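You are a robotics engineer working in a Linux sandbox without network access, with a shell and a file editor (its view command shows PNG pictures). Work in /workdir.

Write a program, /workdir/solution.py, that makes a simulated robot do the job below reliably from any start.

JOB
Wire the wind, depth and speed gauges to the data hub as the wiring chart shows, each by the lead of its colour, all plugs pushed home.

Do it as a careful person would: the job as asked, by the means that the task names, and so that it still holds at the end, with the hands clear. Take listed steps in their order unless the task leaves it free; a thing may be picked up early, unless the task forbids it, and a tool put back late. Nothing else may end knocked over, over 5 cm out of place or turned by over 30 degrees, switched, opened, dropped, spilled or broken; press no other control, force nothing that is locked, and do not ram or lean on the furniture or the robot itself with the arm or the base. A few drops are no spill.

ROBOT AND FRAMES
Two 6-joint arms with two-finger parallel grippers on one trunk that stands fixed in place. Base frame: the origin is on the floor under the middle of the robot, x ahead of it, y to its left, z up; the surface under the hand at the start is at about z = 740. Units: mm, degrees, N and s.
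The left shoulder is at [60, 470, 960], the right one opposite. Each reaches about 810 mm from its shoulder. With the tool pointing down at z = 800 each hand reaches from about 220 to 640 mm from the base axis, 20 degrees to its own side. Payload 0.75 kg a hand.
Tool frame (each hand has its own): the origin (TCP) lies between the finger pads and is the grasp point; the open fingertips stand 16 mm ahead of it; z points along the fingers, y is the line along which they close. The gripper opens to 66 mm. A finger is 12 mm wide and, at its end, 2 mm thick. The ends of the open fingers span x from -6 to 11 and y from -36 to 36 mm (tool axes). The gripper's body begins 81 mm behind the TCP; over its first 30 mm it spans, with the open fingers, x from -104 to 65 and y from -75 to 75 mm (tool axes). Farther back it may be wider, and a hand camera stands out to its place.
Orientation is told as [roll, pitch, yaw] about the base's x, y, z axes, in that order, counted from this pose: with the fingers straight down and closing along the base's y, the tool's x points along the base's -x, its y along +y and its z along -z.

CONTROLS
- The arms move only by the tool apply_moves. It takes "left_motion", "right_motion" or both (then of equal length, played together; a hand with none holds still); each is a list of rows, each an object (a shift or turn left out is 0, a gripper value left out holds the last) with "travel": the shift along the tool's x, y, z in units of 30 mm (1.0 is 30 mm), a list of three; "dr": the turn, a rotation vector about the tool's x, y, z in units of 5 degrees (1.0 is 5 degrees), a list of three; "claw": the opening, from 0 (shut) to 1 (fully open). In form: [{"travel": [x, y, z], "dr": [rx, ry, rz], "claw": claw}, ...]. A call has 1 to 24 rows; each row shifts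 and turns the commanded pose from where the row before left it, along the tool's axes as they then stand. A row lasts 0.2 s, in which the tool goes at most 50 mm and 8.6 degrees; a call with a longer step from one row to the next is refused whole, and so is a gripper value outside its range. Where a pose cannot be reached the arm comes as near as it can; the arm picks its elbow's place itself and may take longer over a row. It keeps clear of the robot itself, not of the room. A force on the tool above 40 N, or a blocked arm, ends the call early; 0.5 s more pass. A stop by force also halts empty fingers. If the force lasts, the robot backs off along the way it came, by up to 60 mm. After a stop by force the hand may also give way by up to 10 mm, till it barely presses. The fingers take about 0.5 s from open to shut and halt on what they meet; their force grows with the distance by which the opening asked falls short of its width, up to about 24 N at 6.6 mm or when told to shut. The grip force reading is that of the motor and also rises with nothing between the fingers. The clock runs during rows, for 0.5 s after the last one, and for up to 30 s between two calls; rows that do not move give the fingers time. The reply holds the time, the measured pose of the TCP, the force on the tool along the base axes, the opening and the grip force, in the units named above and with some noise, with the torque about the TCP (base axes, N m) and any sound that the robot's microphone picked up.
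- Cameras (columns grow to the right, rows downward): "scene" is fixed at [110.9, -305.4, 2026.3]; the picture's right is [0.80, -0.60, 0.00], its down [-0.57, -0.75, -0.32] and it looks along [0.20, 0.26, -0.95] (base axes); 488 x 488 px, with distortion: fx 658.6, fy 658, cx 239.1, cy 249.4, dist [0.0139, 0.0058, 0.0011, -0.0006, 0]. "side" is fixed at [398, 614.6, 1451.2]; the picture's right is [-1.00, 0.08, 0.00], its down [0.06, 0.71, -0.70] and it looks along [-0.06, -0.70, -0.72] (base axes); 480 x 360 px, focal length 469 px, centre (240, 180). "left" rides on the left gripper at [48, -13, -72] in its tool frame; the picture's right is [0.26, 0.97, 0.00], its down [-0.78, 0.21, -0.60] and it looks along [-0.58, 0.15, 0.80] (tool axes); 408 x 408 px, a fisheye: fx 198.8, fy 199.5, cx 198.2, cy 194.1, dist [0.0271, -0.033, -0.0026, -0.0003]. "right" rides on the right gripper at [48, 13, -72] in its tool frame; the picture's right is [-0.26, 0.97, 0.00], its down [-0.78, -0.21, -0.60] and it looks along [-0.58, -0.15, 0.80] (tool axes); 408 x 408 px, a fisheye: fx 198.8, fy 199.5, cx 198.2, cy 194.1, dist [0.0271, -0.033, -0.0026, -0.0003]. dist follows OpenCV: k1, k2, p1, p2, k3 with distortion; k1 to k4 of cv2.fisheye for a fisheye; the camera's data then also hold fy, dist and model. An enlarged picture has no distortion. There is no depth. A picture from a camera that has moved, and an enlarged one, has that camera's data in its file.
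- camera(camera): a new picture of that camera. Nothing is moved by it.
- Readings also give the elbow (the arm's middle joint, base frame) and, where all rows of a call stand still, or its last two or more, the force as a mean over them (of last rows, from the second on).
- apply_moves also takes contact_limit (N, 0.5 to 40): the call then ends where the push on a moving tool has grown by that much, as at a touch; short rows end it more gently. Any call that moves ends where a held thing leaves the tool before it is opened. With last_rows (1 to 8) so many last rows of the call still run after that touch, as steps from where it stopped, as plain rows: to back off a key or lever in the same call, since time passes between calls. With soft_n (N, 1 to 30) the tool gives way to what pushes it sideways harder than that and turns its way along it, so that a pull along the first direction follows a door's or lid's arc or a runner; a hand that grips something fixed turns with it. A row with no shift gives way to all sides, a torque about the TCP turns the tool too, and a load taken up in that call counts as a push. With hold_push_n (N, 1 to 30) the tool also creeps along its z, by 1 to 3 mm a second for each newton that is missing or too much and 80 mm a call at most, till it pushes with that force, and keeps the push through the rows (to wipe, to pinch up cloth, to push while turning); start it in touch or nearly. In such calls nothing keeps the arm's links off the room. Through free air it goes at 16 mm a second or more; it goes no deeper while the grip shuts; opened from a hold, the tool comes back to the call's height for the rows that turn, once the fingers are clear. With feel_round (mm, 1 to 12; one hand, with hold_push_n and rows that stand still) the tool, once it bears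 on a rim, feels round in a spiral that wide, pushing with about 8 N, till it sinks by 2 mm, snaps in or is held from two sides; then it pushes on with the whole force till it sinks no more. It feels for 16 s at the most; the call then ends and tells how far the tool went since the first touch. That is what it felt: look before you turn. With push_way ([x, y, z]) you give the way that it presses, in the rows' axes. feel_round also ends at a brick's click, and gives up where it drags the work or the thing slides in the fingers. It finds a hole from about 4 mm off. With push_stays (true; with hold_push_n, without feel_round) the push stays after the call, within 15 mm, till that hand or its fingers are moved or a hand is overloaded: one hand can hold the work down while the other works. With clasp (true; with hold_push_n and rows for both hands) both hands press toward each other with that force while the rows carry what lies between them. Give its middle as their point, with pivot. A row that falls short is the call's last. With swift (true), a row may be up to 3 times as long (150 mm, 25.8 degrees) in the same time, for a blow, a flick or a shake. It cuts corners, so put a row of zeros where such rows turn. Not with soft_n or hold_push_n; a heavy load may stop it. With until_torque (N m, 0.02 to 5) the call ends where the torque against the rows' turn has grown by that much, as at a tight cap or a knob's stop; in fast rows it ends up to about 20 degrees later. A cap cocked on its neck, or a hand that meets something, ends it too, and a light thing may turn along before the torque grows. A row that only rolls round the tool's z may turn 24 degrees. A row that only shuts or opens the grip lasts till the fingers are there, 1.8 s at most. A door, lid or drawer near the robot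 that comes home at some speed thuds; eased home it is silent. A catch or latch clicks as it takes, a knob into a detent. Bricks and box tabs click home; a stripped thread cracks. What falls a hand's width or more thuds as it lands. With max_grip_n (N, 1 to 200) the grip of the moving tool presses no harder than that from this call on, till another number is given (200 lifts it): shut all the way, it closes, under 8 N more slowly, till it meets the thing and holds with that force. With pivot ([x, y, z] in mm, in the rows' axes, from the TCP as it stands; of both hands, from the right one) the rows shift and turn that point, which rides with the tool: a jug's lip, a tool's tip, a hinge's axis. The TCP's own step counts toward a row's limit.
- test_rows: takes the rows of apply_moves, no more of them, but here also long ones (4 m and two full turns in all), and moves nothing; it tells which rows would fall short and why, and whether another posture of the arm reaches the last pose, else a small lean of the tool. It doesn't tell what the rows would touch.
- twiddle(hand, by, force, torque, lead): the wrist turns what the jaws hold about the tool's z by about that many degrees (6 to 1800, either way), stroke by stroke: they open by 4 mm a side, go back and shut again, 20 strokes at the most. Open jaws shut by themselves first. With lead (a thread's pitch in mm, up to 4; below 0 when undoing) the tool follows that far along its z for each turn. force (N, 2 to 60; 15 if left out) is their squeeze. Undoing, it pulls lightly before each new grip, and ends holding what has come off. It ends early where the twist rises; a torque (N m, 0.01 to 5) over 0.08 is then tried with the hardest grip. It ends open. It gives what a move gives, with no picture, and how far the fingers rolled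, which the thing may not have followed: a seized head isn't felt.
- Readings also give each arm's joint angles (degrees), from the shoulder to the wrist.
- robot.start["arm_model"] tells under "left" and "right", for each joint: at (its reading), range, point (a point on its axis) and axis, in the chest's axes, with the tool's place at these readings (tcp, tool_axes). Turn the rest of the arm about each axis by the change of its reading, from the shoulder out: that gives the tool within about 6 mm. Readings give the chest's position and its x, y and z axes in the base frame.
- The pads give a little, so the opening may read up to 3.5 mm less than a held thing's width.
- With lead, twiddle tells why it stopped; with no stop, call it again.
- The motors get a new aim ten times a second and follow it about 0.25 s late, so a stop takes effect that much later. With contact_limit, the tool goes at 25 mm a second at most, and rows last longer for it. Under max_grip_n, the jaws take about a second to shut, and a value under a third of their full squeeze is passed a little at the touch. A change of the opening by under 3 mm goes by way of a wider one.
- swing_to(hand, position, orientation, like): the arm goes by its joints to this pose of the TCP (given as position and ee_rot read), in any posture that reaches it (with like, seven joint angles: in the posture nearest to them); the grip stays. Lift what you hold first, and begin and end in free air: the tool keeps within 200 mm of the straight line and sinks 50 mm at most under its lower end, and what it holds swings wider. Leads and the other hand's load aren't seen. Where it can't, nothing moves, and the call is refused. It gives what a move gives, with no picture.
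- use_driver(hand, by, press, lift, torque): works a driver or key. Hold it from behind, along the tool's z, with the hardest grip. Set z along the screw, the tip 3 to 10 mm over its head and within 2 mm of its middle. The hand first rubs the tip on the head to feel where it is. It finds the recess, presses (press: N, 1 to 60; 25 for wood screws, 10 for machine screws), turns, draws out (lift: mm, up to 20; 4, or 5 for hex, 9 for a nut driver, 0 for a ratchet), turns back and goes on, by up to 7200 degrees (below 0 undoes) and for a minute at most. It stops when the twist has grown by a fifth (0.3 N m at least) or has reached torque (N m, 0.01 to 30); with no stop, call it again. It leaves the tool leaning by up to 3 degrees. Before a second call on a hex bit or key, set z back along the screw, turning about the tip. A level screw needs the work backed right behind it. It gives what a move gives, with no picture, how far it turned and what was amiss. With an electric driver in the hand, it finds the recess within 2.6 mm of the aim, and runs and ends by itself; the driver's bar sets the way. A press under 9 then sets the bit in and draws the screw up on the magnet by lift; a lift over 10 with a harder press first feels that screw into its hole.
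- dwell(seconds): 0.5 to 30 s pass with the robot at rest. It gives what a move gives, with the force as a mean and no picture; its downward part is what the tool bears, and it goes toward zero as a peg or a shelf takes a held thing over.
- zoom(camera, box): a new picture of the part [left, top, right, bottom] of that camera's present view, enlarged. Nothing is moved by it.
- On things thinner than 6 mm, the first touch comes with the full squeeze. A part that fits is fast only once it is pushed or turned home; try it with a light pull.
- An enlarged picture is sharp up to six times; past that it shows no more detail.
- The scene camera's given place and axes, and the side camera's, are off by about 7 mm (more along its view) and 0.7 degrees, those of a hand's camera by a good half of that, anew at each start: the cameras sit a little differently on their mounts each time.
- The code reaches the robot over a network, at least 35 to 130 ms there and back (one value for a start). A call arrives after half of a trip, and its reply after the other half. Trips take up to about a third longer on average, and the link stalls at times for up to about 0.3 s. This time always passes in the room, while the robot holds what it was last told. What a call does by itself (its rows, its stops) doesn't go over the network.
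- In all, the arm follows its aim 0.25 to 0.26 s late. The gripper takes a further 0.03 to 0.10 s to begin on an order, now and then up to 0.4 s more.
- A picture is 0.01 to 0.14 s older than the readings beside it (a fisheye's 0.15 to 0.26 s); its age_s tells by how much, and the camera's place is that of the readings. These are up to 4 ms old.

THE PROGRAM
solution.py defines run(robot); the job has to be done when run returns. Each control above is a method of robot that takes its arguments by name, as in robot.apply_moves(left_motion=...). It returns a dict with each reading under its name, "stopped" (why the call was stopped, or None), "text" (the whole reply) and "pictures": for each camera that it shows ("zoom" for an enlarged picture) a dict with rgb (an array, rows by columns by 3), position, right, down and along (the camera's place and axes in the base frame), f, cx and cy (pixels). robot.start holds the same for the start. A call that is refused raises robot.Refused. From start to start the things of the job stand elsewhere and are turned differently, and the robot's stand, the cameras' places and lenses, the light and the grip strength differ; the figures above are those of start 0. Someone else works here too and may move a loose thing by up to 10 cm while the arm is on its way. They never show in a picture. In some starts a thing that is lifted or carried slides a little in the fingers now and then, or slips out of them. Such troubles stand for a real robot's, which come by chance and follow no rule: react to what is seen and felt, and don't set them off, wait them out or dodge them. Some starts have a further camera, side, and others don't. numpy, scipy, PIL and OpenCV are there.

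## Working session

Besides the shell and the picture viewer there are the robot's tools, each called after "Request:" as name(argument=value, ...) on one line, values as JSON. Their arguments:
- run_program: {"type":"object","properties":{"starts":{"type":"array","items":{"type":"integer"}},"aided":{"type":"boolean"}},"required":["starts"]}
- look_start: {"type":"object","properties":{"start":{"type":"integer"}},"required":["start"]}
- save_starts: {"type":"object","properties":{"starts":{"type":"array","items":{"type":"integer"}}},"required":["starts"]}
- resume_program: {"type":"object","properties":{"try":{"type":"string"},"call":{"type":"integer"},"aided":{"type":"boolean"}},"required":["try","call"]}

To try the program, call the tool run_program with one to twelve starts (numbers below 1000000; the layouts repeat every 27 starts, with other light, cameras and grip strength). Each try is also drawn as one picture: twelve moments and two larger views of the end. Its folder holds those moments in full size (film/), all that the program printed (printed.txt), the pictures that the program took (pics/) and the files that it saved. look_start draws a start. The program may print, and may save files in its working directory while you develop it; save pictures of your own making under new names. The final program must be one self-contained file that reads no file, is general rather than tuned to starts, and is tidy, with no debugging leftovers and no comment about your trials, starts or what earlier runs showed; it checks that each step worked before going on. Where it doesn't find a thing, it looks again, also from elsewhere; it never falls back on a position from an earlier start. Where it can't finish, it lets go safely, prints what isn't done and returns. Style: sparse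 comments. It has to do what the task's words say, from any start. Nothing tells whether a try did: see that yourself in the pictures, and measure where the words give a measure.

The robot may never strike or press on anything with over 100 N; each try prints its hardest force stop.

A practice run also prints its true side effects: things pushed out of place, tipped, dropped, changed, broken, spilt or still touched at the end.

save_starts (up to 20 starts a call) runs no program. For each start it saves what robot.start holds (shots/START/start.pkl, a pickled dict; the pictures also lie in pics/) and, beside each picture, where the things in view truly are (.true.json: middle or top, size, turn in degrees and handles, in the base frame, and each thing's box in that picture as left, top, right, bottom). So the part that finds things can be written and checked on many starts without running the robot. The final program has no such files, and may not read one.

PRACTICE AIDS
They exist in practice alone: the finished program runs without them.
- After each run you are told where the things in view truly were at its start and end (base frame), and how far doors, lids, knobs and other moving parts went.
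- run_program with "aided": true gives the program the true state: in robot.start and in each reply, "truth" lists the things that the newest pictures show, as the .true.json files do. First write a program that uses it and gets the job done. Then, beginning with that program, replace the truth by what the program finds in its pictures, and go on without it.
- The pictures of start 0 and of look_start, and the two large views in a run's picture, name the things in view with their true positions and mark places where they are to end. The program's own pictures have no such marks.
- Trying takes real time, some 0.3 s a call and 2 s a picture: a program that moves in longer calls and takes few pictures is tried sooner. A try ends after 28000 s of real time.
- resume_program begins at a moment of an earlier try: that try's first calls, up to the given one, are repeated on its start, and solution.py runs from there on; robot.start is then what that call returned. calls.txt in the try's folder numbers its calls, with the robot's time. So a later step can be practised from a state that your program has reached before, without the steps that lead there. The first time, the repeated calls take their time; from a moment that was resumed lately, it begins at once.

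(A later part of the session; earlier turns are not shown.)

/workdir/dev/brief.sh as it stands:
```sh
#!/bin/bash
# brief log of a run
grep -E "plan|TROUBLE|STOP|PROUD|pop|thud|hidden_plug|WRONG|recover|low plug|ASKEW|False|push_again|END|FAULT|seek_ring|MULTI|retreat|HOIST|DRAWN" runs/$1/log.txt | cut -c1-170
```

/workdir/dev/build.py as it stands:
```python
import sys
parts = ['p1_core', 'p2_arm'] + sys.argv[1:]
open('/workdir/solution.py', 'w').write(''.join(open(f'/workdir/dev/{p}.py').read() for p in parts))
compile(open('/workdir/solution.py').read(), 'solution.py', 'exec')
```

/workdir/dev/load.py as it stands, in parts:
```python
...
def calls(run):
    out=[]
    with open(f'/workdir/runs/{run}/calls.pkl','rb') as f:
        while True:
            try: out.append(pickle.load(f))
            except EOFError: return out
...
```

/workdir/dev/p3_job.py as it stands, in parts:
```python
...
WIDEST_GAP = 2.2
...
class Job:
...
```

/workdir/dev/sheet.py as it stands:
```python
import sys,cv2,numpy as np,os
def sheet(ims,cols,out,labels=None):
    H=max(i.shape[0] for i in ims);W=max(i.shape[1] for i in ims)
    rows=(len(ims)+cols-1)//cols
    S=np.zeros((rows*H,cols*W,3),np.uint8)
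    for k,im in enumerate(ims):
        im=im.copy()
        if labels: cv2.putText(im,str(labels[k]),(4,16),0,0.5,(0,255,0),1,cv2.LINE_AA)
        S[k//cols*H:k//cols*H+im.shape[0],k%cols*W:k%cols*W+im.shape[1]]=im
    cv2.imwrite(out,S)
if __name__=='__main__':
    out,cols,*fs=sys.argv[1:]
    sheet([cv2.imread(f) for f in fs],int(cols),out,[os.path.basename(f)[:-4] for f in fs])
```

Request:
run_program(starts=[1040,1041,1042,1043,1044,1045,1046,1047,1048,1049,1050,1062])

```text
start 1040: the program ran to its end; ended at 634 s after 394 calls; force stops 0; side effects: none; picture: runs/040_start1040/film.png
truly, at the start (base frame, mm): yellow lead middle [300.0, 192.0, 743.0]; yellow plug middle [419.0, 222.0, 748.0], turned -99.0 degrees; yellow plug middle [404.0, 127.0, 748.0], turned -99.0 degrees; red lead middle [292.0, 28.0, 743.0]; red plug middle [412.0, 56.0, 748.0], turned -100.0 degrees; red plug middle [395.0, -39.0, 748.0], turned -100.0 degrees; blue lead middle [266.0, -185.0, 743.0]; blue plug middle [351.0, -97.0, 748.0], turned -67.0 degrees; blue plug middle [388.0, -185.0, 748.0], turned -67.0 degrees; new filter element middle [500.0, 328.0, 776.0], turned -90.0 degrees; scrap tray middle [320.0, 335.0, 752.0], turned -90.0 degrees; red t-shirt middle [365.0, -409.0, 767.0], its own corners (two of the hem, then the upper outer ends) [[393.0, -422.0, 746.0], [404.0, -399.0, 746.0], [354.0, -317.0, 745.0], [458.0, -485.0, 745.0]], the middle of its top edge [351.0, -453.0, 745.0], 25% lying open; tee bolt middle [419.0, 557.0, 807.0], turned -140.0 degrees; washing basket middle [488.0, -398.0, 765.0], turned -90.0 degrees; clogged filter element middle [305.0, 535.0, 776.0], turned -90.0 degrees; wiring chart middle [723.0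, 43.0, 873.0], turned -91.0 degrees
truly, at the end (base frame, mm): yellow lead middle [404.0, 14.0, 763.0]; yellow plug middle [508.0, 108.0, 781.0], turned -90.0 degrees; yellow plug middle [507.0, -85.0, 782.0], turned -91.0 degrees; red lead middle [403.0, -96.0, 759.0]; red plug middle [508.0, -3.0, 781.0], turned -89.0 degrees; red plug middle [508.0, -185.0, 781.0], turned -90.0 degrees; blue lead middle [399.0, 125.0, 761.0]; blue plug middle [508.0, 190.0, 782.0], turned -89.0 degrees; blue plug middle [508.0, 52.0, 782.0], turned -90.0 degrees; tee bolt middle [419.0, 557.0, 807.0], turned -140.0 degrees; clogged filter element middle [305.0, 535.0, 776.0], turned -90.0 degrees; red t-shirt middle [365.0, -409.0, 767.0], its own corners (two of the hem, then the upper outer ends) [[393.0, -422.0, 746.0], [404.0, -399.0, 746.0], [354.0, -317.0, 745.0], [458.0, -485.0, 745.0]], the middle of its top edge [351.0, -453.0, 745.0], 25% lying open; scrap tray middle [320.0, 335.0, 752.0], turned -90.0 degrees; washing basket middle [488.0, -398.0, 765.0], turned -90.0 degrees; new filter element middle [500.0, 328.0, 776.0], turned -90.0 degrees; filter lid middle [520.0, 662.0, 776.0], turned -90.0 degrees

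start 1041: the program ran to its end; ended at 451 s after 274 calls; force stops 0; side effects: none; picture: runs/040_start1041/film.png
truly, at the start (base frame, mm): yellow lead middle [301.0, 51.0, 743.0]; yellow plug middle [381.0, 144.0, 748.0], turned -64.0 degrees; yellow plug middle [423.0, 58.0, 748.0], turned -64.0 degrees; red lead middle [341.0, -84.0, 743.0]; red plug middle [449.0, -24.0, 748.0], turned -84.0 degrees; red plug middle [459.0, -120.0, 748.0], turned -84.0 degrees; blue lead middle [285.0, -191.0, 743.0]; blue plug middle [406.0, -168.0, 748.0], turned -102.0 degrees; blue plug middle [386.0, -262.0, 748.0], turned -102.0 degrees; red t-shirt middle [365.0, -459.0, 767.0], its own corners (two of the hem, then the upper outer ends) [[393.0, -472.0, 746.0], [404.0, -449.0, 746.0], [354.0, -367.0, 745.0], [458.0, -535.0, 745.0]], the middle of its top edge [351.0, -503.0, 745.0], 25% lying open; washing basket middle [488.0, -448.0, 765.0], turned -90.0 degrees; scrap tray middle [320.0, 285.0, 752.0], turned -90.0 degrees; yellow t-shirt middle [593.0, -442.0, 778.0], its own corners (two of the hem, then the upper outer ends) [[610.0, -420.0, 745.0], [602.0, -471.0, 746.0], [630.0, -524.0, 745.0], [543.0, -394.0, 745.0]], the middle of its top edge [596.0, -471.0, 811.0], 18% lying open; new filter element middle [500.0, 278.0, 776.0], turned -90.0 degrees; wiring chart middle [724.0, -79.0, 873.0], turned -92.0 degrees
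truly, at the end (base frame, mm): yellow lead middle [405.0, -40.0, 761.0]; yellow plug middle [507.0, 57.0, 782.0], turned -89.0 degrees; yellow plug middle [508.0, -135.0, 782.0], turned -90.0 degrees; red lead middle [403.0, -144.0, 760.0]; red plug middle [507.0, -53.0, 782.0], turned -90.0 degrees; red plug middle [508.0, -235.0, 782.0], turned -91.0 degrees; blue lead middle [399.0, 70.0, 762.0]; blue plug middle [508.0, 140.0, 782.0], turned -90.0 degrees; blue plug middle [508.0, 2.0, 782.0], turned -90.0 degrees; clogged filter element middle [305.0, 485.0, 776.0], turned -90.0 degrees; red t-shirt middle [365.0, -459.0, 767.0], its own corners (two of the hem, then the upper outer ends) [[393.0, -472.0, 746.0], [404.0, -449.0, 746.0], [354.0, -367.0, 745.0], [458.0, -535.0, 745.0]], the middle of its top edge [351.0, -503.0, 745.0], 25% lying open; washing basket middle [488.0, -448.0, 765.0], turned -90.0 degrees; filter lid middle [520.0, 612.0, 776.0], turned -90.0 degrees; scrap tray middle [320.0, 285.0, 752.0], turned -90.0 degrees; yellow t-shirt middle [593.0, -442.0, 778.0], its own corners (two of the hem, then the upper outer ends) [[610.0, -420.0, 745.0], [602.0, -471.0, 746.0], [630.0, -524.0, 745.0], [543.0, -394.0, 745.0]], the middle of its top edge [596.0, -471.0, 811.0], 18% lying open; new filter element middle [500.0, 278.0, 776.0], turned -90.0 degrees

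start 1042: the program ran to its end; ended at 400 s after 250 calls; force stops 0; side effects: none; picture: runs/040_start1042/film.png
truly, at the start (base frame, mm): yellow lead middle [326.0, 114.0, 743.0]; yellow plug middle [423.0, 189.0, 748.0], turned -75.0 degrees; yellow plug middle [447.0, 97.0, 748.0], turned -75.0 degrees; red lead middle [334.0, -31.0, 743.0]; red plug middle [433.0, 41.0, 748.0], turned -77.0 degrees; red plug middle [455.0, -53.0, 748.0], turned -77.0 degrees; blue lead middle [345.0, -173.0, 743.0]; blue plug middle [466.0, -195.0, 748.0], turned -123.0 degrees; blue plug middle [413.0, -275.0, 748.0], turned -123.0 degrees; scrap tray middle [320.0, 285.0, 752.0], turned -90.0 degrees; new filter element middle [500.0, 278.0, 776.0], turned -90.0 degrees; red t-shirt middle [365.0, -459.0, 767.0], its own corners (two of the hem, then the upper outer ends) [[393.0, -472.0, 746.0], [404.0, -449.0, 746.0], [354.0, -367.0, 745.0], [458.0, -535.0, 745.0]], the middle of its top edge [351.0, -503.0, 745.0], 25% lying open; washing basket middle [488.0, -448.0, 765.0], turned -90.0 degrees; yellow t-shirt middle [593.0, -442.0, 778.0], its own corners (two of the hem, then the upper outer ends) [[610.0, -420.0, 745.0], [602.0, -471.0, 746.0], [630.0, -524.0, 745.0], [543.0, -394.0, 745.0]], the middle of its top edge [596.0, -471.0, 811.0], 18% lying open
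truly, at the end (base frame, mm): yellow lead middle [404.0, -39.0, 759.0]; yellow plug middle [508.0, 57.0, 782.0], turned -89.0 degrees; yellow plug middle [508.0, -135.0, 781.0], turned -91.0 degrees; red lead middle [403.0, -143.0, 760.0]; red plug middle [507.0, -52.0, 782.0], turned -90.0 degrees; red plug middle [508.0, -235.0, 782.0], turned -91.0 degrees; blue lead middle [399.0, 71.0, 761.0]; blue plug middle [508.0, 140.0, 782.0], turned -90.0 degrees; blue plug middle [508.0, 2.0, 782.0], turned -90.0 degrees; tee bolt middle [419.0, 507.0, 807.0], turned -140.0 degrees; clogged filter element middle [305.0, 485.0, 776.0], turned -90.0 degrees; red t-shirt middle [365.0, -459.0, 767.0], its own corners (two of the hem, then the upper outer ends) [[393.0, -472.0, 746.0], [404.0, -449.0, 746.0], [354.0, -367.0, 745.0], [458.0, -535.0, 745.0]], the middle of its top edge [351.0, -503.0, 745.0], 25% lying open; washing basket middle [488.0, -448.0, 765.0], turned -90.0 degrees; scrap tray middle [320.0, 285.0, 752.0], turned -90.0 degrees; filter lid middle [520.0, 612.0, 776.0], turned -90.0 degrees; new filter element middle [500.0, 278.0, 776.0], turned -90.0 degrees

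start 1043: the program ran to its end; ended at 533 s after 327 calls; force stops 0; side effects: none; picture: runs/040_start1043/film.png
truly, at the start (base frame, mm): yellow lead middle [357.0, 179.0, 743.0]; yellow plug middle [417.0, 286.0, 748.0], turned -53.0 degrees; yellow plug middle [475.0, 210.0, 748.0], turned -53.0 degrees; red lead middle [353.0, 39.0, 743.0]; red plug middle [429.0, 136.0, 748.0], turned -61.0 degrees; red plug middle [476.0, 52.0, 748.0], turned -61.0 degrees; blue lead middle [304.0, -49.0, 745.0]; blue plug middle [428.0, -61.0, 748.0], turned -116.0 degrees; blue plug middle [380.0, -144.0, 748.0], turned -119.0 degrees; new filter element middle [500.0, 378.0, 776.0], turned -90.0 degrees; scrap tray middle [320.0, 385.0, 752.0], turned -90.0 degrees; red t-shirt middle [365.0, -359.0, 767.0], its own corners (two of the hem, then the upper outer ends) [[393.0, -372.0, 746.0], [404.0, -349.0, 746.0], [354.0, -267.0, 745.0], [458.0, -435.0, 745.0]], the middle of its top edge [351.0, -403.0, 745.0], 25% lying open; washing basket middle [488.0, -348.0, 765.0], turned -90.0 degrees; yellow t-shirt middle [593.0, -342.0, 778.0], its own corners (two of the hem, then the upper outer ends) [[610.0, -320.0, 745.0], [602.0, -371.0, 746.0], [630.0, -424.0, 745.0], [543.0, -294.0, 745.0]], the middle of its top edge [596.0, -371.0, 811.0], 18% lying open; wiring chart middle [726.0, 12.0, 873.0], turned -90.0 degrees
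truly, at the end (base frame, mm): yellow lead middle [405.0, 62.0, 761.0]; yellow plug middle [508.0, 157.0, 782.0], turned -90.0 degrees; yellow plug middle [508.0, -35.0, 782.0], turned -90.0 degrees; red lead middle [403.0, -43.0, 761.0]; red plug middle [508.0, 47.0, 782.0], turned -89.0 degrees; red plug middle [507.0, -135.0, 782.0], turned -90.0 degrees; blue lead middle [399.0, 171.0, 760.0]; blue plug middle [507.0, 240.0, 781.0], turned -90.0 degrees; blue plug middle [508.0, 102.0, 782.0], turned -89.0 degrees; tee bolt middle [419.0, 607.0, 807.0], turned -140.0 degrees; clogged filter element middle [305.0, 585.0, 776.0], turned -90.0 degrees; red t-shirt middle [365.0, -359.0, 767.0], its own corners (two of the hem, then the upper outer ends) [[393.0, -372.0, 746.0], [404.0, -349.0, 746.0], [354.0, -267.0, 745.0], [458.0, -435.0, 745.0]], the middle of its top edge [351.0, -403.0, 745.0], 25% lying open; scrap tray middle [320.0, 385.0, 752.0], turned -90.0 degrees; new filter element middle [500.0, 378.0, 776.0], turned -90.0 degrees; washing basket middle [488.0, -348.0, 765.0], turned -90.0 degrees; yellow t-shirt middle [593.0, -342.0, 778.0], its own corners (two of the hem, then the upper outer ends) [[610.0, -320.0, 745.0], [602.0, -371.0, 746.0], [630.0, -424.0, 745.0], [543.0, -294.0, 745.0]], the middle of its top edge [596.0, -371.0, 811.0], 18% lying open

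start 1044: the program ran to its end; ended at 528 s after 339 calls; force stops 0; side effects: none; picture: runs/040_start1044/film.png
truly, at the start (base frame, mm): yellow lead middle [311.0, 229.0, 743.0]; yellow plug middle [442.0, 229.0, 748.0], turned -123.0 degrees; yellow plug middle [389.0, 149.0, 748.0], turned -123.0 degrees; red lead middle [306.0, -49.0, 743.0]; red plug middle [388.0, 43.0, 748.0], turned -65.0 degrees; red plug middle [429.0, -44.0, 748.0], turned -65.0 degrees; blue lead middle [299.0, -131.0, 745.0]; blue plug middle [416.0, -92.0, 748.0], turned -93.0 degrees; blue plug middle [408.0, -188.0, 748.0], turned -96.0 degrees; red t-shirt middle [365.0, -409.0, 767.0], its own corners (two of the hem, then the upper outer ends) [[393.0, -422.0, 746.0], [404.0, -399.0, 746.0], [354.0, -317.0, 745.0], [458.0, -485.0, 745.0]], the middle of its top edge [351.0, -453.0, 745.0], 25% lying open; scrap tray middle [320.0, 335.0, 752.0], turned -90.0 degrees; washing basket middle [488.0, -398.0, 765.0], turned -90.0 degrees
truly, at the end (base frame, mm): yellow lead middle [406.0, -1.0, 761.0]; yellow plug middle [508.0, 107.0, 782.0], turned -89.0 degrees; yellow plug middle [508.0, -85.0, 782.0], turned -90.0 degrees; red lead middle [404.0, -94.0, 760.0]; red plug middle [508.0, -3.0, 782.0], turned -90.0 degrees; red plug middle [508.0, -185.0, 782.0], turned -91.0 degrees; blue lead middle [399.0, 122.0, 762.0]; blue plug middle [508.0, 190.0, 782.0], turned -90.0 degrees; blue plug middle [508.0, 53.0, 782.0], turned -90.0 degrees; clogged filter element middle [305.0, 535.0, 776.0], turned -90.0 degrees; red t-shirt middle [365.0, -409.0, 767.0], its own corners (two of the hem, then the upper outer ends) [[393.0, -422.0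, 746.0], [404.0, -399.0, 746.0], [354.0, -317.0, 745.0], [458.0, -485.0, 745.0]], the middle of its top edge [351.0, -453.0, 745.0], 25% lying open; scrap tray middle [320.0, 335.0, 752.0], turned -90.0 degrees; washing basket middle [488.0, -398.0, 765.0], turned -90.0 degrees; new filter element middle [500.0, 328.0, 776.0], turned -90.0 degrees; yellow t-shirt middle [593.0, -392.0, 778.0], its own corners (two of the hem, then the upper outer ends) [[610.0, -370.0, 745.0], [602.0, -421.0, 746.0], [630.0, -474.0, 745.0], [543.0, -344.0, 745.0]], the middle of its top edge [596.0, -421.0, 811.0], 18% lying open; leaflet middle [714.0, 490.0, 873.0], turned -90.0 degrees

start 1045: the program ran to its end; ended at 472 s after 282 calls; force stops 0; side effects: none; picture: runs/040_start1045/film.png
truly, at the start (base frame, mm): yellow lead middle [350.0, 117.0, 743.0]; yellow plug middle [456.0, 179.0, 748.0], turned -83.0 degrees; yellow plug middle [468.0, 84.0, 748.0], turned -83.0 degrees; red lead middle [332.0, -37.0, 743.0]; red plug middle [428.0, 39.0, 748.0], turned -75.0 degrees; red plug middle [454.0, -54.0, 748.0], turned -75.0 degrees; blue lead middle [253.0, -53.0, 744.0]; blue plug middle [371.0, -23.0, 748.0], turned -97.0 degrees; blue plug middle [358.0, -117.0, 748.0], turned -99.0 degrees; scrap tray middle [320.0, 335.0, 752.0], turned -90.0 degrees; red t-shirt middle [365.0, -409.0, 767.0], its own corners (two of the hem, then the upper outer ends) [[393.0, -422.0, 746.0], [404.0, -399.0, 746.0], [354.0, -317.0, 745.0], [458.0, -485.0, 745.0]], the middle of its top edge [351.0, -453.0, 745.0], 25% lying open; new filter element middle [500.0, 328.0, 776.0], turned -90.0 degrees; washing basket middle [488.0, -398.0, 765.0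], turned -90.0 degrees; yellow t-shirt middle [593.0, -392.0, 778.0], its own corners (two of the hem, then the upper outer ends) [[610.0, -370.0, 745.0], [602.0, -421.0, 746.0], [630.0, -474.0, 745.0], [543.0, -344.0, 745.0]], the middle of its top edge [596.0, -421.0, 811.0], 18% lying open
truly, at the end (base frame, mm): yellow lead middle [405.0, 11.0, 760.0]; yellow plug middle [508.0, 107.0, 782.0], turned -90.0 degrees; yellow plug middle [508.0, -85.0, 782.0], turned -90.0 degrees; red lead middle [404.0, -95.0, 760.0]; red plug middle [508.0, -3.0, 782.0], turned -89.0 degrees; red plug middle [508.0, -185.0, 782.0], turned -90.0 degrees; blue lead middle [399.0, 120.0, 760.0]; blue plug middle [508.0, 190.0, 781.0], turned -89.0 degrees; blue plug middle [508.0, 52.0, 782.0], turned -90.0 degrees; tee bolt middle [419.0, 557.0, 807.0], turned -140.0 degrees; clogged filter element middle [305.0, 535.0, 776.0], turned -90.0 degrees; red t-shirt middle [365.0, -409.0, 767.0], its own corners (two of the hem, then the upper outer ends) [[393.0, -422.0, 746.0], [404.0, -399.0, 746.0], [354.0, -317.0, 745.0], [458.0, -485.0, 745.0]], the middle of its top edge [351.0, -453.0, 745.0], 25% lying open; scrap tray middle [320.0, 335.0, 752.0], turned -90.0 degrees; washing basket middle [488.0, -398.0, 765.0], turned -90.0 degrees; new filter element middle [500.0, 328.0, 776.0], turned -90.0 degrees; filter lid middle [520.0, 662.0, 776.0], turned -90.0 degrees

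start 1046: the program ran to its end; ended at 414 s after 262 calls; force stops 0; side effects: none; picture: runs/040_start1046/film.png
truly, at the start (base frame, mm): yellow lead middle [307.0, 203.0, 743.0]; yellow plug middle [423.0, 240.0, 748.0], turned -91.0 degrees; yellow plug middle [418.0, 152.0, 748.0], turned -95.0 degrees; red lead middle [326.0, 80.0, 743.0]; red plug middle [451.0, 76.0, 748.0], turned -109.0 degrees; red plug middle [408.0, -9.0, 748.0], turned -115.0 degrees; blue lead middle [353.0, -138.0, 743.0]; blue plug middle [475.0, -155.0, 748.0], turned -121.0 degrees; blue plug middle [426.0, -238.0, 748.0], turned -121.0 degrees; scrap tray middle [320.0, 335.0, 752.0], turned -90.0 degrees; new filter element middle [500.0, 328.0, 776.0], turned -90.0 degrees; red t-shirt middle [365.0, -409.0, 767.0], its own corners (two of the hem, then the upper outer ends) [[393.0, -422.0, 746.0], [404.0, -399.0, 746.0], [354.0, -317.0, 745.0], [458.0, -485.0, 745.0]], the middle of its top edge [351.0, -453.0, 745.0], 25% lying open; washing basket middle [488.0, -398.0, 765.0], turned -90.0 degrees
truly, at the end (base frame, mm): yellow lead middle [404.0, 11.0, 761.0]; yellow plug middle [507.0, 107.0, 782.0], turned -90.0 degrees; yellow plug middle [508.0, -85.0, 782.0], turned -90.0 degrees; red lead middle [404.0, -93.0, 760.0]; red plug middle [508.0, -2.0, 782.0], turned -90.0 degrees; red plug middle [508.0, -185.0, 782.0], turned -90.0 degrees; blue lead middle [399.0, 122.0, 761.0]; blue plug middle [508.0, 190.0, 782.0], turned -90.0 degrees; blue plug middle [507.0, 52.0, 782.0], turned -90.0 degrees; tee bolt middle [419.0, 557.0, 807.0], turned -140.0 degrees; clogged filter element middle [305.0, 535.0, 776.0], turned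 -90.0 degrees; red t-shirt middle [365.0, -409.0, 767.0], its own corners (two of the hem, then the upper outer ends) [[393.0, -422.0, 746.0], [404.0, -399.0, 746.0], [354.0, -317.0, 745.0], [458.0, -485.0, 745.0]], the middle of its top edge [351.0, -453.0, 745.0], 25% lying open; scrap tray middle [320.0, 335.0, 752.0], turned -90.0 degrees; washing basket middle [488.0, -398.0, 765.0], turned -90.0 degrees; new filter element middle [500.0, 328.0, 776.0], turned -90.0 degrees; filter lid middle [520.0, 662.0, 776.0], turned -90.0 degrees

start 1047: the program ran to its end; ended at 507 s after 315 calls; force stops 0; side effects: none; picture: runs/040_start1047/film.png
truly, at the start (base frame, mm): yellow lead middle [307.0, 315.0, 743.0]; yellow plug middle [430.0, 320.0, 748.0], turned -110.0 degrees; yellow plug middle [396.0, 231.0, 748.0], turned -110.0 degrees; red lead middle [321.0, 156.0, 743.0]; red plug middle [444.0, 160.0, 748.0], turned -111.0 degrees; red plug middle [409.0, 71.0, 748.0], turned -111.0 degrees; blue lead middle [349.0, 8.0, 743.0]; blue plug middle [469.0, -20.0, 748.0], turned -126.0 degrees; blue plug middle [413.0, -98.0, 748.0], turned -126.0 degrees; red t-shirt middle [365.0, -309.0, 767.0], its own corners (two of the hem, then the upper outer ends) [[393.0, -322.0, 746.0], [404.0, -299.0, 746.0], [354.0, -217.0, 745.0], [458.0, -385.0, 745.0]], the middle of its top edge [351.0, -353.0, 745.0], 25% lying open; washing basket middle [488.0, -298.0, 765.0], turned -90.0 degrees; yellow t-shirt middle [593.0, -292.0, 778.0], its own corners (two of the hem, then the upper outer ends) [[610.0, -270.0, 745.0], [602.0, -321.0, 746.0], [630.0, -374.0, 745.0], [543.0, -244.0, 745.0]], the middle of its top edge [596.0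, -321.0, 811.0], 18% lying open; scrap tray middle [320.0, 435.0, 752.0], turned -90.0 degrees; wiring chart middle [722.0, 111.0, 873.0], turned -88.0 degrees; new filter element middle [500.0, 428.0, 776.0], turned -90.0 degrees
truly, at the end (base frame, mm): yellow lead middle [404.0, 111.0, 759.0]; yellow plug middle [507.0, 207.0, 782.0], turned -90.0 degrees; yellow plug middle [508.0, 15.0, 781.0], turned -91.0 degrees; red lead middle [404.0, 6.0, 760.0]; red plug middle [508.0, 97.0, 781.0], turned -90.0 degrees; red plug middle [508.0, -85.0, 782.0], turned -90.0 degrees; blue lead middle [399.0, 222.0, 762.0]; blue plug middle [508.0, 290.0, 782.0], turned -90.0 degrees; blue plug middle [507.0, 153.0, 783.0], turned -90.0 degrees; scrap tray middle [320.0, 435.0, 752.0], turned -90.0 degrees; tee bolt middle [419.0, 657.0, 807.0], turned -140.0 degrees; new filter element middle [500.0, 428.0, 776.0], turned -90.0 degrees; clogged filter element middle [305.0, 635.0, 776.0], turned -90.0 degrees; red t-shirt middle [365.0, -309.0, 767.0], its own corners (two of the hem, then the upper outer ends) [[393.0, -322.0, 746.0], [404.0, -299.0, 746.0], [354.0, -217.0, 745.0], [458.0, -385.0, 745.0]], the middle of its top edge [351.0, -353.0, 745.0], 25% lying open; washing basket middle [488.0, -298.0, 765.0], turned -90.0 degrees; yellow t-shirt middle [593.0, -292.0, 778.0], its own corners (two of the hem, then the upper outer ends) [[610.0, -270.0, 745.0], [602.0, -321.0, 746.0], [630.0, -374.0, 745.0], [543.0, -244.0, 745.0]], the middle of its top edge [596.0, -321.0, 811.0], 18% lying open

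start 1048: the program ran to its end; ended at 557 s after 360 calls; force stops 0; side effects: none; picture: runs/040_start1048/film.png
truly, at the start (base frame, mm): yellow lead middle [327.0, 205.0, 743.0]; yellow plug middle [439.0, 256.0, 748.0], turned -88.0 degrees; yellow plug middle [442.0, 160.0, 748.0], turned -88.0 degrees; red lead middle [298.0, -39.0, 743.0]; red plug middle [399.0, 31.0, 748.0], turned -79.0 degrees; red plug middle [419.0, -63.0, 748.0], turned -78.0 degrees; blue lead middle [300.0, -88.0, 744.0]; blue plug middle [400.0, -15.0, 748.0], turned -76.0 degrees; blue plug middle [421.0, -109.0, 748.0], turned -77.0 degrees; red t-shirt middle [365.0, -409.0, 767.0], its own corners (two of the hem, then the upper outer ends) [[393.0, -422.0, 746.0], [404.0, -399.0, 746.0], [354.0, -317.0, 745.0], [458.0, -485.0, 745.0]], the middle of its top edge [351.0, -453.0, 745.0], 25% lying open; scrap tray middle [320.0, 335.0, 752.0], turned -90.0 degrees; washing basket middle [488.0, -398.0, 765.0], turned -90.0 degrees; new filter element middle [500.0, 328.0, 776.0], turned -90.0 degrees; wiring chart middle [718.0, -1.0, 873.0], turned -89.0 degrees; yellow t-shirt middle [593.0, -392.0, 778.0], its own corners (two of the hem, then the upper outer ends) [[610.0, -370.0, 745.0], [602.0, -421.0, 746.0], [630.0, -474.0, 745.0], [543.0, -344.0, 745.0]], the middle of its top edge [596.0, -421.0, 811.0], 18% lying open
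truly, at the end (base frame, mm): yellow lead middle [405.0, 13.0, 761.0]; yellow plug middle [508.0, 107.0, 783.0], turned -90.0 degrees; yellow plug middle [508.0, -85.0, 781.0], turned -91.0 degrees; red lead middle [403.0, -93.0, 761.0]; red plug middle [507.0, -3.0, 783.0], turned -89.0 degrees; red plug middle [508.0, -185.0, 782.0], turned -91.0 degrees; blue lead middle [400.0, 118.0, 761.0]; blue plug middle [508.0, 190.0, 782.0], turned -91.0 degrees; blue plug middle [508.0, 52.0, 782.0], turned -90.0 degrees; tee bolt middle [419.0, 557.0, 807.0], turned -140.0 degrees; clogged filter element middle [305.0, 535.0, 776.0], turned -90.0 degrees; red t-shirt middle [365.0, -409.0, 767.0], its own corners (two of the hem, then the upper outer ends) [[393.0, -422.0, 746.0], [404.0, -399.0, 746.0], [354.0, -317.0, 745.0], [458.0, -485.0, 745.0]], the middle of its top edge [351.0, -453.0, 745.0], 25% lying open; scrap tray middle [320.0, 335.0, 752.0], turned -90.0 degrees; washing basket middle [488.0, -398.0, 765.0], turned -90.0 degrees; new filter element middle [500.0, 328.0, 776.0], turned -90.0 degrees; filter lid middle [520.0, 662.0, 776.0], turned -90.0 degrees

start 1049: the program ran to its end; ended at 446 s after 289 calls; force stops 0; side effects: none; picture: runs/040_start1049/film.png
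truly, at the start (base frame, mm): yellow lead middle [308.0, 131.0, 743.0]; yellow plug middle [391.0, 221.0, 748.0], turned -65.0 degrees; yellow plug middle [431.0, 134.0, 748.0], turned -65.0 degrees; red lead middle [357.0, -22.0, 743.0]; red plug middle [461.0, 43.0, 748.0], turned -81.0 degrees; red plug middle [476.0, -52.0, 748.0], turned -81.0 degrees; blue lead middle [328.0, -185.0, 743.0]; blue plug middle [403.0, -87.0, 748.0], turned -61.0 degrees; blue plug middle [451.0, -171.0, 748.0], turned -60.0 degrees; scrap tray middle [320.0, 335.0, 752.0], turned -90.0 degrees; new filter element middle [500.0, 328.0, 776.0], turned -90.0 degrees; red t-shirt middle [365.0, -409.0, 767.0], its own corners (two of the hem, then the upper outer ends) [[393.0, -422.0, 746.0], [404.0, -399.0, 746.0], [354.0, -317.0, 745.0], [458.0, -485.0, 745.0]], the middle of its top edge [351.0, -453.0, 745.0], 25% lying open
truly, at the end (base frame, mm): yellow lead middle [405.0, 12.0, 761.0]; yellow plug middle [508.0, 107.0, 782.0], turned -90.0 degrees; yellow plug middle [507.0, -85.0, 782.0], turned -90.0 degrees; red lead middle [404.0, -93.0, 760.0]; red plug middle [508.0, -2.0, 782.0], turned -90.0 degrees; red plug middle [508.0, -185.0, 782.0], turned -91.0 degrees; blue lead middle [398.0, 121.0, 760.0]; blue plug middle [507.0, 190.0, 782.0], turned -90.0 degrees; blue plug middle [507.0, 52.0, 781.0], turned -90.0 degrees; tee bolt middle [419.0, 557.0, 807.0], turned -140.0 degrees; clogged filter element middle [305.0, 535.0, 776.0], turned -90.0 degrees; red t-shirt middle [365.0, -409.0, 767.0], its own corners (two of the hem, then the upper outer ends) [[393.0, -422.0, 746.0], [404.0, -399.0, 746.0], [354.0, -317.0, 745.0], [458.0, -485.0, 745.0]],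 the middle of its top edge [351.0, -453.0, 745.0], 25% lying open; scrap tray middle [320.0, 335.0, 752.0], turned -90.0 degrees; washing basket middle [488.0, -398.0, 765.0], turned -90.0 degrees; new filter element middle [500.0, 328.0, 776.0], turned -90.0 degrees; yellow t-shirt middle [593.0, -392.0, 778.0], its own corners (two of the hem, then the upper outer ends) [[610.0, -370.0, 745.0], [602.0, -421.0, 746.0], [630.0, -474.0, 745.0], [543.0, -344.0, 745.0]], the middle of its top edge [596.0, -421.0, 811.0], 18% lying open

start 1050: the program ran to its end; ended at 422 s after 269 calls; force stops 0; side effects: none; picture: runs/040_start1050/film.png
truly, at the start (base frame, mm): yellow lead middle [309.0, 206.0, 743.0]; yellow plug middle [430.0, 231.0, 748.0], turned -101.0 degrees; yellow plug middle [411.0, 137.0, 748.0], turned -101.0 degrees; red lead middle [331.0, -41.0, 743.0]; red plug middle [421.0, 43.0, 748.0], turned -70.0 degrees; red plug middle [453.0, -47.0, 748.0], turned -70.0 degrees; blue lead middle [269.0, -188.0, 743.0]; blue plug middle [374.0, -124.0, 748.0], turned -82.0 degrees; blue plug middle [388.0, -219.0, 748.0], turned -82.0 degrees; scrap tray middle [320.0, 335.0, 752.0], turned -90.0 degrees; new filter element middle [500.0, 328.0, 776.0], turned -90.0 degrees; red t-shirt middle [365.0, -409.0, 767.0], its own corners (two of the hem, then the upper outer ends) [[393.0, -422.0, 746.0], [404.0, -399.0, 746.0], [354.0, -317.0, 745.0], [458.0, -485.0, 745.0]], the middle of its top edge [351.0, -453.0, 745.0], 25% lying open; washing basket middle [488.0, -398.0, 765.0], turned -90.0 degrees
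truly, at the end (base frame, mm): yellow lead middle [405.0, 12.0, 761.0]; yellow plug middle [508.0, 108.0, 782.0], turned -90.0 degrees; yellow plug middle [508.0, -85.0, 782.0], turned -90.0 degrees; red lead middle [404.0, -94.0, 760.0]; red plug middle [508.0, -3.0, 782.0], turned -90.0 degrees; red plug middle [508.0, -185.0, 782.0], turned -91.0 degrees; blue lead middle [399.0, 122.0, 760.0]; blue plug middle [508.0, 190.0, 781.0], turned -90.0 degrees; blue plug middle [508.0, 52.0, 781.0], turned -90.0 degrees; tee bolt middle [419.0, 557.0, 807.0], turned -140.0 degrees; clogged filter element middle [305.0, 535.0, 776.0], turned -90.0 degrees; red t-shirt middle [365.0, -409.0, 767.0], its own corners (two of the hem, then the upper outer ends) [[393.0, -422.0, 746.0], [404.0, -399.0, 746.0], [354.0, -317.0, 745.0], [458.0, -485.0, 745.0]], the middle of its top edge [351.0, -453.0, 745.0], 25% lying open; scrap tray middle [320.0, 335.0, 752.0], turned -90.0 degrees; washing basket middle [488.0, -398.0, 765.0], turned -90.0 degrees; new filter element middle [500.0, 328.0, 776.0], turned -90.0 degrees; filter lid middle [520.0, 662.0, 776.0], turned -90.0 degrees

start 1062: the program ran to its end; ended at 415 s after 263 calls; force stops 0; side effects: none; picture: runs/040_start1062/film.png
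truly, at the start (base frame, mm): yellow lead middle [279.0, 245.0, 743.0]; yellow plug middle [402.0, 241.0, 748.0], turned -115.0 degrees; yellow plug middle [361.0, 154.0, 748.0], turned -115.0 degrees; red lead middle [320.0, -40.0, 743.0]; red plug middle [386.0, 64.0, 748.0], turned -55.0 degrees; red plug middle [441.0, -15.0, 748.0], turned -55.0 degrees; blue lead middle [310.0, -170.0, 743.0]; blue plug middle [392.0, -80.0, 748.0], turned -65.0 degrees; blue plug middle [434.0, -166.0, 748.0], turned -64.0 degrees; red t-shirt middle [365.0, -359.0, 767.0], its own corners (two of the hem, then the upper outer ends) [[393.0, -372.0, 746.0], [404.0, -349.0, 746.0], [354.0, -267.0, 745.0], [458.0, -434.0, 745.0]], the middle of its top edge [351.0, -402.0, 745.0], 26% lying open; scrap tray middle [320.0, 385.0, 752.0], turned -90.0 degrees; new filter element middle [500.0, 378.0, 776.0], turned -90.0 degrees; washing basket middle [488.0, -348.0, 765.0], turned -90.0 degrees; yellow t-shirt middle [593.0, -341.0, 778.0], its own corners (two of the hem, then the upper outer ends) [[610.0, -319.0, 745.0], [602.0, -371.0, 746.0], [630.0, -424.0, 745.0], [543.0, -294.0, 745.0]], the middle of its top edge [596.0, -371.0, 811.0], 18% lying open
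truly, at the end (base frame, mm): yellow lead middle [405.0, 60.0, 760.0]; yellow plug middle [508.0, 157.0, 782.0], turned -90.0 degrees; yellow plug middle [508.0, -35.0, 782.0], turned -89.0 degrees; red lead middle [403.0, -43.0, 760.0]; red plug middle [508.0, 48.0, 782.0], turned -90.0 degrees; red plug middle [507.0, -135.0, 782.0], turned -90.0 degrees; blue lead middle [399.0, 172.0, 760.0]; blue plug middle [508.0, 240.0, 781.0], turned -90.0 degrees; blue plug middle [507.0, 102.0, 782.0], turned -89.0 degrees; tee bolt middle [419.0, 608.0, 807.0], turned -140.0 degrees; clogged filter element middle [305.0, 585.0, 776.0], turned -90.0 degrees; scrap tray middle [320.0, 385.0, 752.0], turned -90.0 degrees; red t-shirt middle [365.0, -359.0, 767.0], its own corners (two of the hem, then the upper outer ends) [[393.0, -372.0, 746.0], [404.0, -349.0, 746.0], [354.0, -267.0, 745.0], [458.0, -434.0, 745.0]], the middle of its top edge [351.0, -402.0, 745.0], 26% lying open; new filter element middle [500.0, 378.0, 776.0], turned -90.0 degrees; washing basket middle [488.0, -348.0, 765.0], turned -90.0 degrees; yellow t-shirt middle [593.0, -341.0, 778.0], its own corners (two of the hem, then the upper outer ends) [[610.0, -319.0, 745.0], [602.0, -371.0, 746.0], [630.0, -424.0, 745.0], [543.0, -294.0, 745.0]], the middle of its top edge [596.0, -371.0, 811.0], 18% lying open
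```

```bash
cd /workdir; ls runs/040_start1040; for d in runs/040_*; do echo "$d printed=[$(cat $d/printed.txt | tr '\n' '|' | cut -c1-200)] $(grep -v -E '^[0-9]+ [0-9.]+ s (apply_moves|zoom|camera)$' $d/calls.txt | cut -c1-160 | head -5)"; done; cat runs/039_start1031/calls.txt | sed -n 242,246p; sed -n 230,240p runs/037_start1012/calls.txt
```

```text
calls.txt
film
film.png
pics
printed.txt
solution.py
runs/040_start1040 printed=[] 
runs/040_start1041 printed=[] 
runs/040_start1042 printed=[] 
runs/040_start1043 printed=[] 
runs/040_start1044 printed=[] 
runs/040_start1045 printed=[] 
runs/040_start1046 printed=[] 
runs/040_start1047 printed=[] 
runs/040_start1048 printed=[] 
runs/040_start1049 printed=[] 
runs/040_start1050 printed=[] 
runs/040_start1062 printed=[] 
242 319.5 s apply_moves
243 321.3 s apply_moves
244 323.6 s apply_moves
245 324.4 s apply_moves
246 325.3 s apply_moves
230 343.1 s camera
231 343.3 s zoom
232 343.4 s zoom
233 343.6 s zoom
234 343.8 s zoom
235 343.9 s zoom
236 344.1 s zoom
237 344.3 s zoom
238 344.4 s zoom
239 348.9 s apply_moves
240 371.7 s apply_moves
```

```bash
cd /workdir && cat > dev/resume2.py <<'E'


_ji0 = Job.__init__
def _ji(j, robot):
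    _ji0(j, robot); j.snapped[137.5] = WIDEST_GAP
Job.__init__ = _ji
E
python3 dev/build.py p3_job wrap wrap2 resume2 resume; grep -n "900" dev/wrap*.py; tail -30 dev/wrap2.py
```

```text
dev/wrap2.py:120:    if _STATE['calls'] > 900: raise Trouble('dev cap on calls')
def fit_askew_plug(view, colour, frame, spread, twists):
    _STATE['first'] = 0
    r = _fa0(view, colour, frame, spread, twists)
    f, _STATE['first'] = _STATE['first'], None
    if r[1] != f[1]: say('   ASKEW', 'held' if twists is HELD_TWISTS else 'lying', round(f[1], 2), '->', round(r[1], 2), 'moved', apply(inv(f[0]), middle_of(r[0])) - PLUG_MIDDLE, 'turned', turn_vector((inv(f[0]) @ r[0])[:3, :3]))
    if r[1] < 0.65: say('   low plug share', round(r[1], 2))
    return r
_run0 = run
def run(robot):
    robot = _Rec(robot)
    try: _run0(robot)
    finally:
        say('END'); print('calls', _STATE['calls'], 'troubles', _STATE.get('troubles', 0))
_pn0 = Hand.panorama
def _pn(h):
    v = _pn0(h); d = dict(v.__dict__); d['rgb'] = np.float16(d['rgb']); _save('pano', (d, _STATE['job'].panel)); return v
if _os.environ.get('PANO'): Hand.panorama = _pn

_fr0 = Job.free_pin
def _fr(j, *a):
    n = _STATE['calls']; _fr0(j, *a)
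    if _STATE['calls'] > n: say('   DRAWN back')
Job.free_pin = _fr

_trace(Job, 'hoist', lambda r, j, h, g: f"HOIST {j.local(h.pose[:3, 3])}")
_st0 = Job.step
def _st(j):
    if _STATE['calls'] > 900: raise Trouble('dev cap on calls')
    return _st0(j)
Job.step = _st
```

```bash
cd /workdir && sed -i 's/> 900: raise/> _STATE.get("cap", 900): raise/' dev/wrap2.py && echo '_STATE["cap"] = 330' >> dev/resume2.py && python3 dev/build.py p3_job wrap wrap2 resume2 resume
```

```text
(no output)
```

Request:
resume_program(try="037_start1012", call=239)

```text
start 1012: the program ran to its end; ended at 841 s after 376 calls; force stops 0; side effects: none; picture: runs/041_start1012/film.png
truly, at the start (base frame, mm): yellow lead middle [341.0, 165.0, 743.0]; yellow plug middle [407.0, 268.0, 748.0], turned -56.0 degrees; yellow plug middle [461.0, 189.0, 748.0], turned -56.0 degrees; red lead middle [322.0, 49.0, 744.0]; red plug middle [422.0, 117.0, 748.0], turned -77.0 degrees; red plug middle [444.0, 28.0, 748.0], turned -79.0 degrees; blue lead middle [357.0, -2.0, 743.0]; blue plug middle [474.0, -37.0, 748.0], turned -129.0 degrees; blue plug middle [414.0, -112.0, 748.0], turned -126.0 degrees; scrap tray middle [320.0, 385.0, 752.0], turned -90.0 degrees; red t-shirt middle [365.0, -359.0, 767.0], its own corners (two of the hem, then the upper outer ends) [[393.0, -372.0, 746.0], [404.0, -349.0, 746.0], [354.0, -267.0, 745.0], [458.0, -435.0, 745.0]], the middle of its top edge [351.0, -403.0, 745.0], 25% lying open; new filter element middle [500.0, 378.0, 776.0], turned -90.0 degrees; washing basket middle [488.0, -348.0, 765.0], turned -90.0 degrees; yellow t-shirt middle [593.0, -342.0, 778.0], its own corners (two of the hem, then the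 upper outer ends) [[610.0, -320.0, 745.0], [602.0, -371.0, 746.0], [630.0, -424.0, 745.0], [543.0, -294.0, 745.0]], the middle of its top edge [596.0, -371.0, 811.0], 18% lying open; wiring chart middle [724.0, 93.0, 873.0], turned -93.0 degrees
truly, at the end (base frame, mm): yellow lead middle [343.0, 183.0, 743.0]; yellow plug middle [457.0, 282.0, 748.0], turned -67.0 degrees; yellow plug middle [436.0, 71.0, 748.0], turned -119.0 degrees; red lead middle [228.0, -66.0, 742.0]; red plug middle [310.0, 39.0, 748.0], turned -52.0 degrees; red plug middle [355.0, -94.0, 748.0], turned -86.0 degrees; blue lead middle [313.0, 217.0, 755.0]; blue plug middle [202.0, 204.0, 629.0], turned 8.0 degrees; blue plug middle [508.0, 240.0, 782.0], turned 67.0 degrees; tee bolt middle [419.0, 607.0, 807.0], turned -140.0 degrees; clogged filter element middle [305.0, 585.0, 776.0], turned -90.0 degrees; red t-shirt middle [365.0, -359.0, 767.0], its own corners (two of the hem, then the upper outer ends) [[393.0, -372.0, 746.0], [404.0, -349.0, 746.0], [354.0, -267.0, 745.0], [458.0, -435.0, 745.0]], the middle of its top edge [351.0, -403.0, 745.0], 25% lying open; scrap tray middle [320.0, 385.0, 752.0], turned -90.0 degrees; new filter element middle [500.0, 378.0, 776.0], turned -90.0 degrees; washing basket middle [488.0, -348.0, 765.0], turned -90.0 degrees; yellow t-shirt middle [593.0, -342.0, 778.0], its own corners (two of the hem, then the upper outer ends) [[610.0, -320.0, 745.0], [602.0, -371.0, 746.0], [630.0, -424.0, 745.0], [543.0, -294.0, 745.0]], the middle of its top edge [596.0, -371.0, 811.0], 18% lying open
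arm model given True
Gave up: dev cap on calls.
Not done: the yellow lead isn't home in its gauge.
Not done: the red lead isn't home in its gauge.
Not done: the yellow lead isn't home in the hub.
Not done: the blue lead isn't home in the hub.
Not done: the red lead isn't home in the hub.
calls 371 troubles 4
```

```bash
cd /workdir && bash dev/brief.sh 041_start1012; grep take_stock runs/041_start1012/log.txt | cut -c1-170 | awk 'NR%4==0'; ls runs/041_start1012/dbg/top*; python3 dev/sheet.py tmp/s41.png 3 $(ls runs/041_start1012/dbg/top*.png | awk 'NR%3==0' | head -6)
```

```text
[ 80  440] plan red (-200,-3 h-45) -> -237.5: left pitch 15 ASIDE RELAY to (-170,-205 h-60)
[142  525] plan yellow (-62,86 h23) -> -137.5: left pitch 15 ASIDE RELAY to (-70,-55 h-30)
[203  606] plan red (-146,-10 h-7) -> -55.0: left pitch 15 ASIDE CABLE41 cost 35 open 16 RELAY to (-252,-96 h39)
[263  691] hidden_plug blue ['(-331,83 h-156)']
[263  691] plan blue (-331,83 h-156) -> 0.0: left pitch 15 CABLE41 cost 35 open 16 RELAY to (-149,79 h179)
[266  709] locate_cable TROUBLE the blue cable isn't where it was
[266  709] pick TROUBLE the blue cable isn't where it was
[269  713] recover 
[317  766] hidden_plug blue ['(-331,83 h-156)']
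[317  766] plan blue (-331,83 h-156) -> 0.0: left pitch 15 CABLE91 cost 41 open 16 RELAY to (-99,78 h179)
[320  784] locate_cable TROUBLE the blue cable isn't where it was
[320  784] pick TROUBLE the blue cable isn't where it was
[323  787] recover 
[371  841] END
[ 80  440] take_stock r:(-200,-3 h-45)(-169,-3 h-37) y:(-70,185 h15)(-64,86 h30) gaps {137.5: 0.4} z1735 1
[142  525] take_stock r:(-146,-11 h-7)(-170,-196 h-37) y:(-70,185 h15)(-62,86 h23) gaps {137.5: 0.5} z1735 1
[203  606] take_stock r:(-170,-196 h-37)(-146,-10 h-7) y:(-69,182 h23)(-77,-46 h-30) gaps {137.5: 0.4} z1735 1
[263  691] take_stock r:(-215,-65 h38)(-172,-196 h8) y:(-67,179 h23)(-90,-31 h-30) gaps {137.5: 0.4} z1735 1
[317  766] take_stock r:(-215,-65 h38)(-172,-196 h8) y:(-67,179 h23)(-90,-31 h-30) gaps {137.5: 0.4} z1735 1
[371  841] take_stock r:(-215,-65 h38)(-172,-196 h8) y:(-67,179 h23)(-90,-31 h-30) gaps {137.5: 0.4} z1735 1
runs/041_start1012/dbg/top036.png
runs/041_start1012/dbg/top058.png
runs/041_start1012/dbg/top080.png
runs/041_start1012/dbg/top098.png
runs/041_start1012/dbg/top120.png
runs/041_start1012/dbg/top142.png
runs/041_start1012/dbg/top159.png
runs/041_start1012/dbg/top181.png
runs/041_start1012/dbg/top203.png
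runs/041_start1012/dbg/top219.png
runs/041_start1012/dbg/top241.png
runs/041_start1012/dbg/top263.png
runs/041_start1012/dbg/top273.png
runs/041_start1012/dbg/top295.png
runs/041_start1012/dbg/top317.png
runs/041_start1012/dbg/top327.png
runs/041_start1012/dbg/top349.png
runs/041_start1012/dbg/top371.png
```

View /workdir/tmp/s41.png

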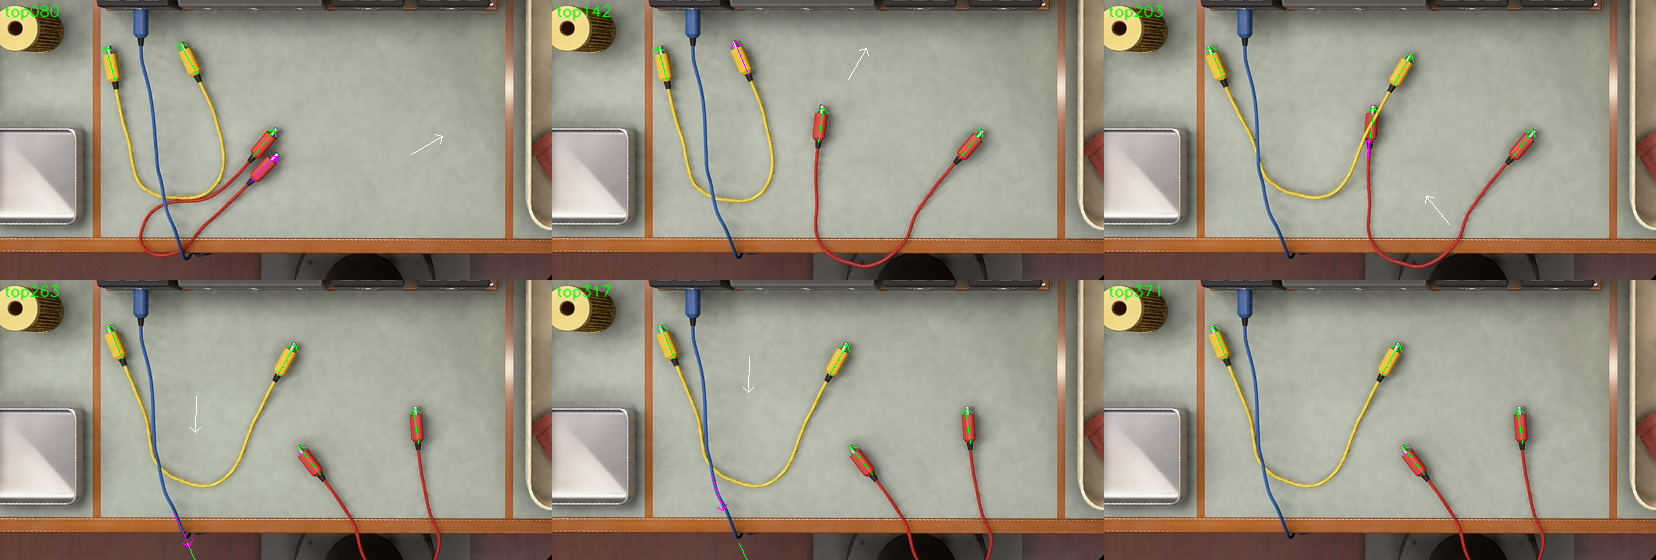

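```bash
cd /workdir && cat > tmp/lc.py <<'E'
import pickle, sys, numpy as np, cv2
sys.path.insert(0,'/workdir')
f=open('runs/041_start1012/calls.pkl','rb'); n=0; ims=[]
while True:
    try: name,kw,r=pickle.load(f)
    except EOFError: break
    n+=1
    if n in (266,320):
        print(n,name,kw,r['left_position'],r['left_ee_rot'])
        ims.append(cv2.resize(np.asarray(r['pictures']['left']['rgb'])[...,::-1],None,fx=1.7,fy=1.7))
cv2.imwrite('tmp/lc.png',np.hstack(ims))
E
python3 tmp/lc.py; grep -E "find_sockets|find_panel" runs/041_start1012/log.txt
```

```text
[  3    0] find_panel [539.2  93.7 782. ] r[-0.   0.   0.1]
[ 12  362] find_sockets left True shift [ 15.7 -14.8   0.8] tilt [ 2.4 -3.  -2.2]
[ 22  379] find_sockets right True shift [ 3.8 -1.4 -2.3] tilt [ 0.3 -0.1  3.3]Traceback (most recent call last):
  File "/workdir/tmp/lc.py", line 9, in <module>
    print(n,name,kw,r['left_position'],r['left_ee_rot'])
                    ~^^^^^^^^^^^^^^^^^
KeyError: 'left_position'
```

View /workdir/tmp/lc.png

```text
The path /workdir/tmp/lc.png does not exist. Please provide a valid path.
```

```bash
cd /workdir && sed -i "s/print(n,name,kw,r\['left_position'\],r\['left_ee_rot'\])/print(n,name,kw)/" tmp/lc.py && python3 tmp/lc.py
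```

```text
266 camera {'camera': 'left'}
320 camera {'camera': 'left'}
```

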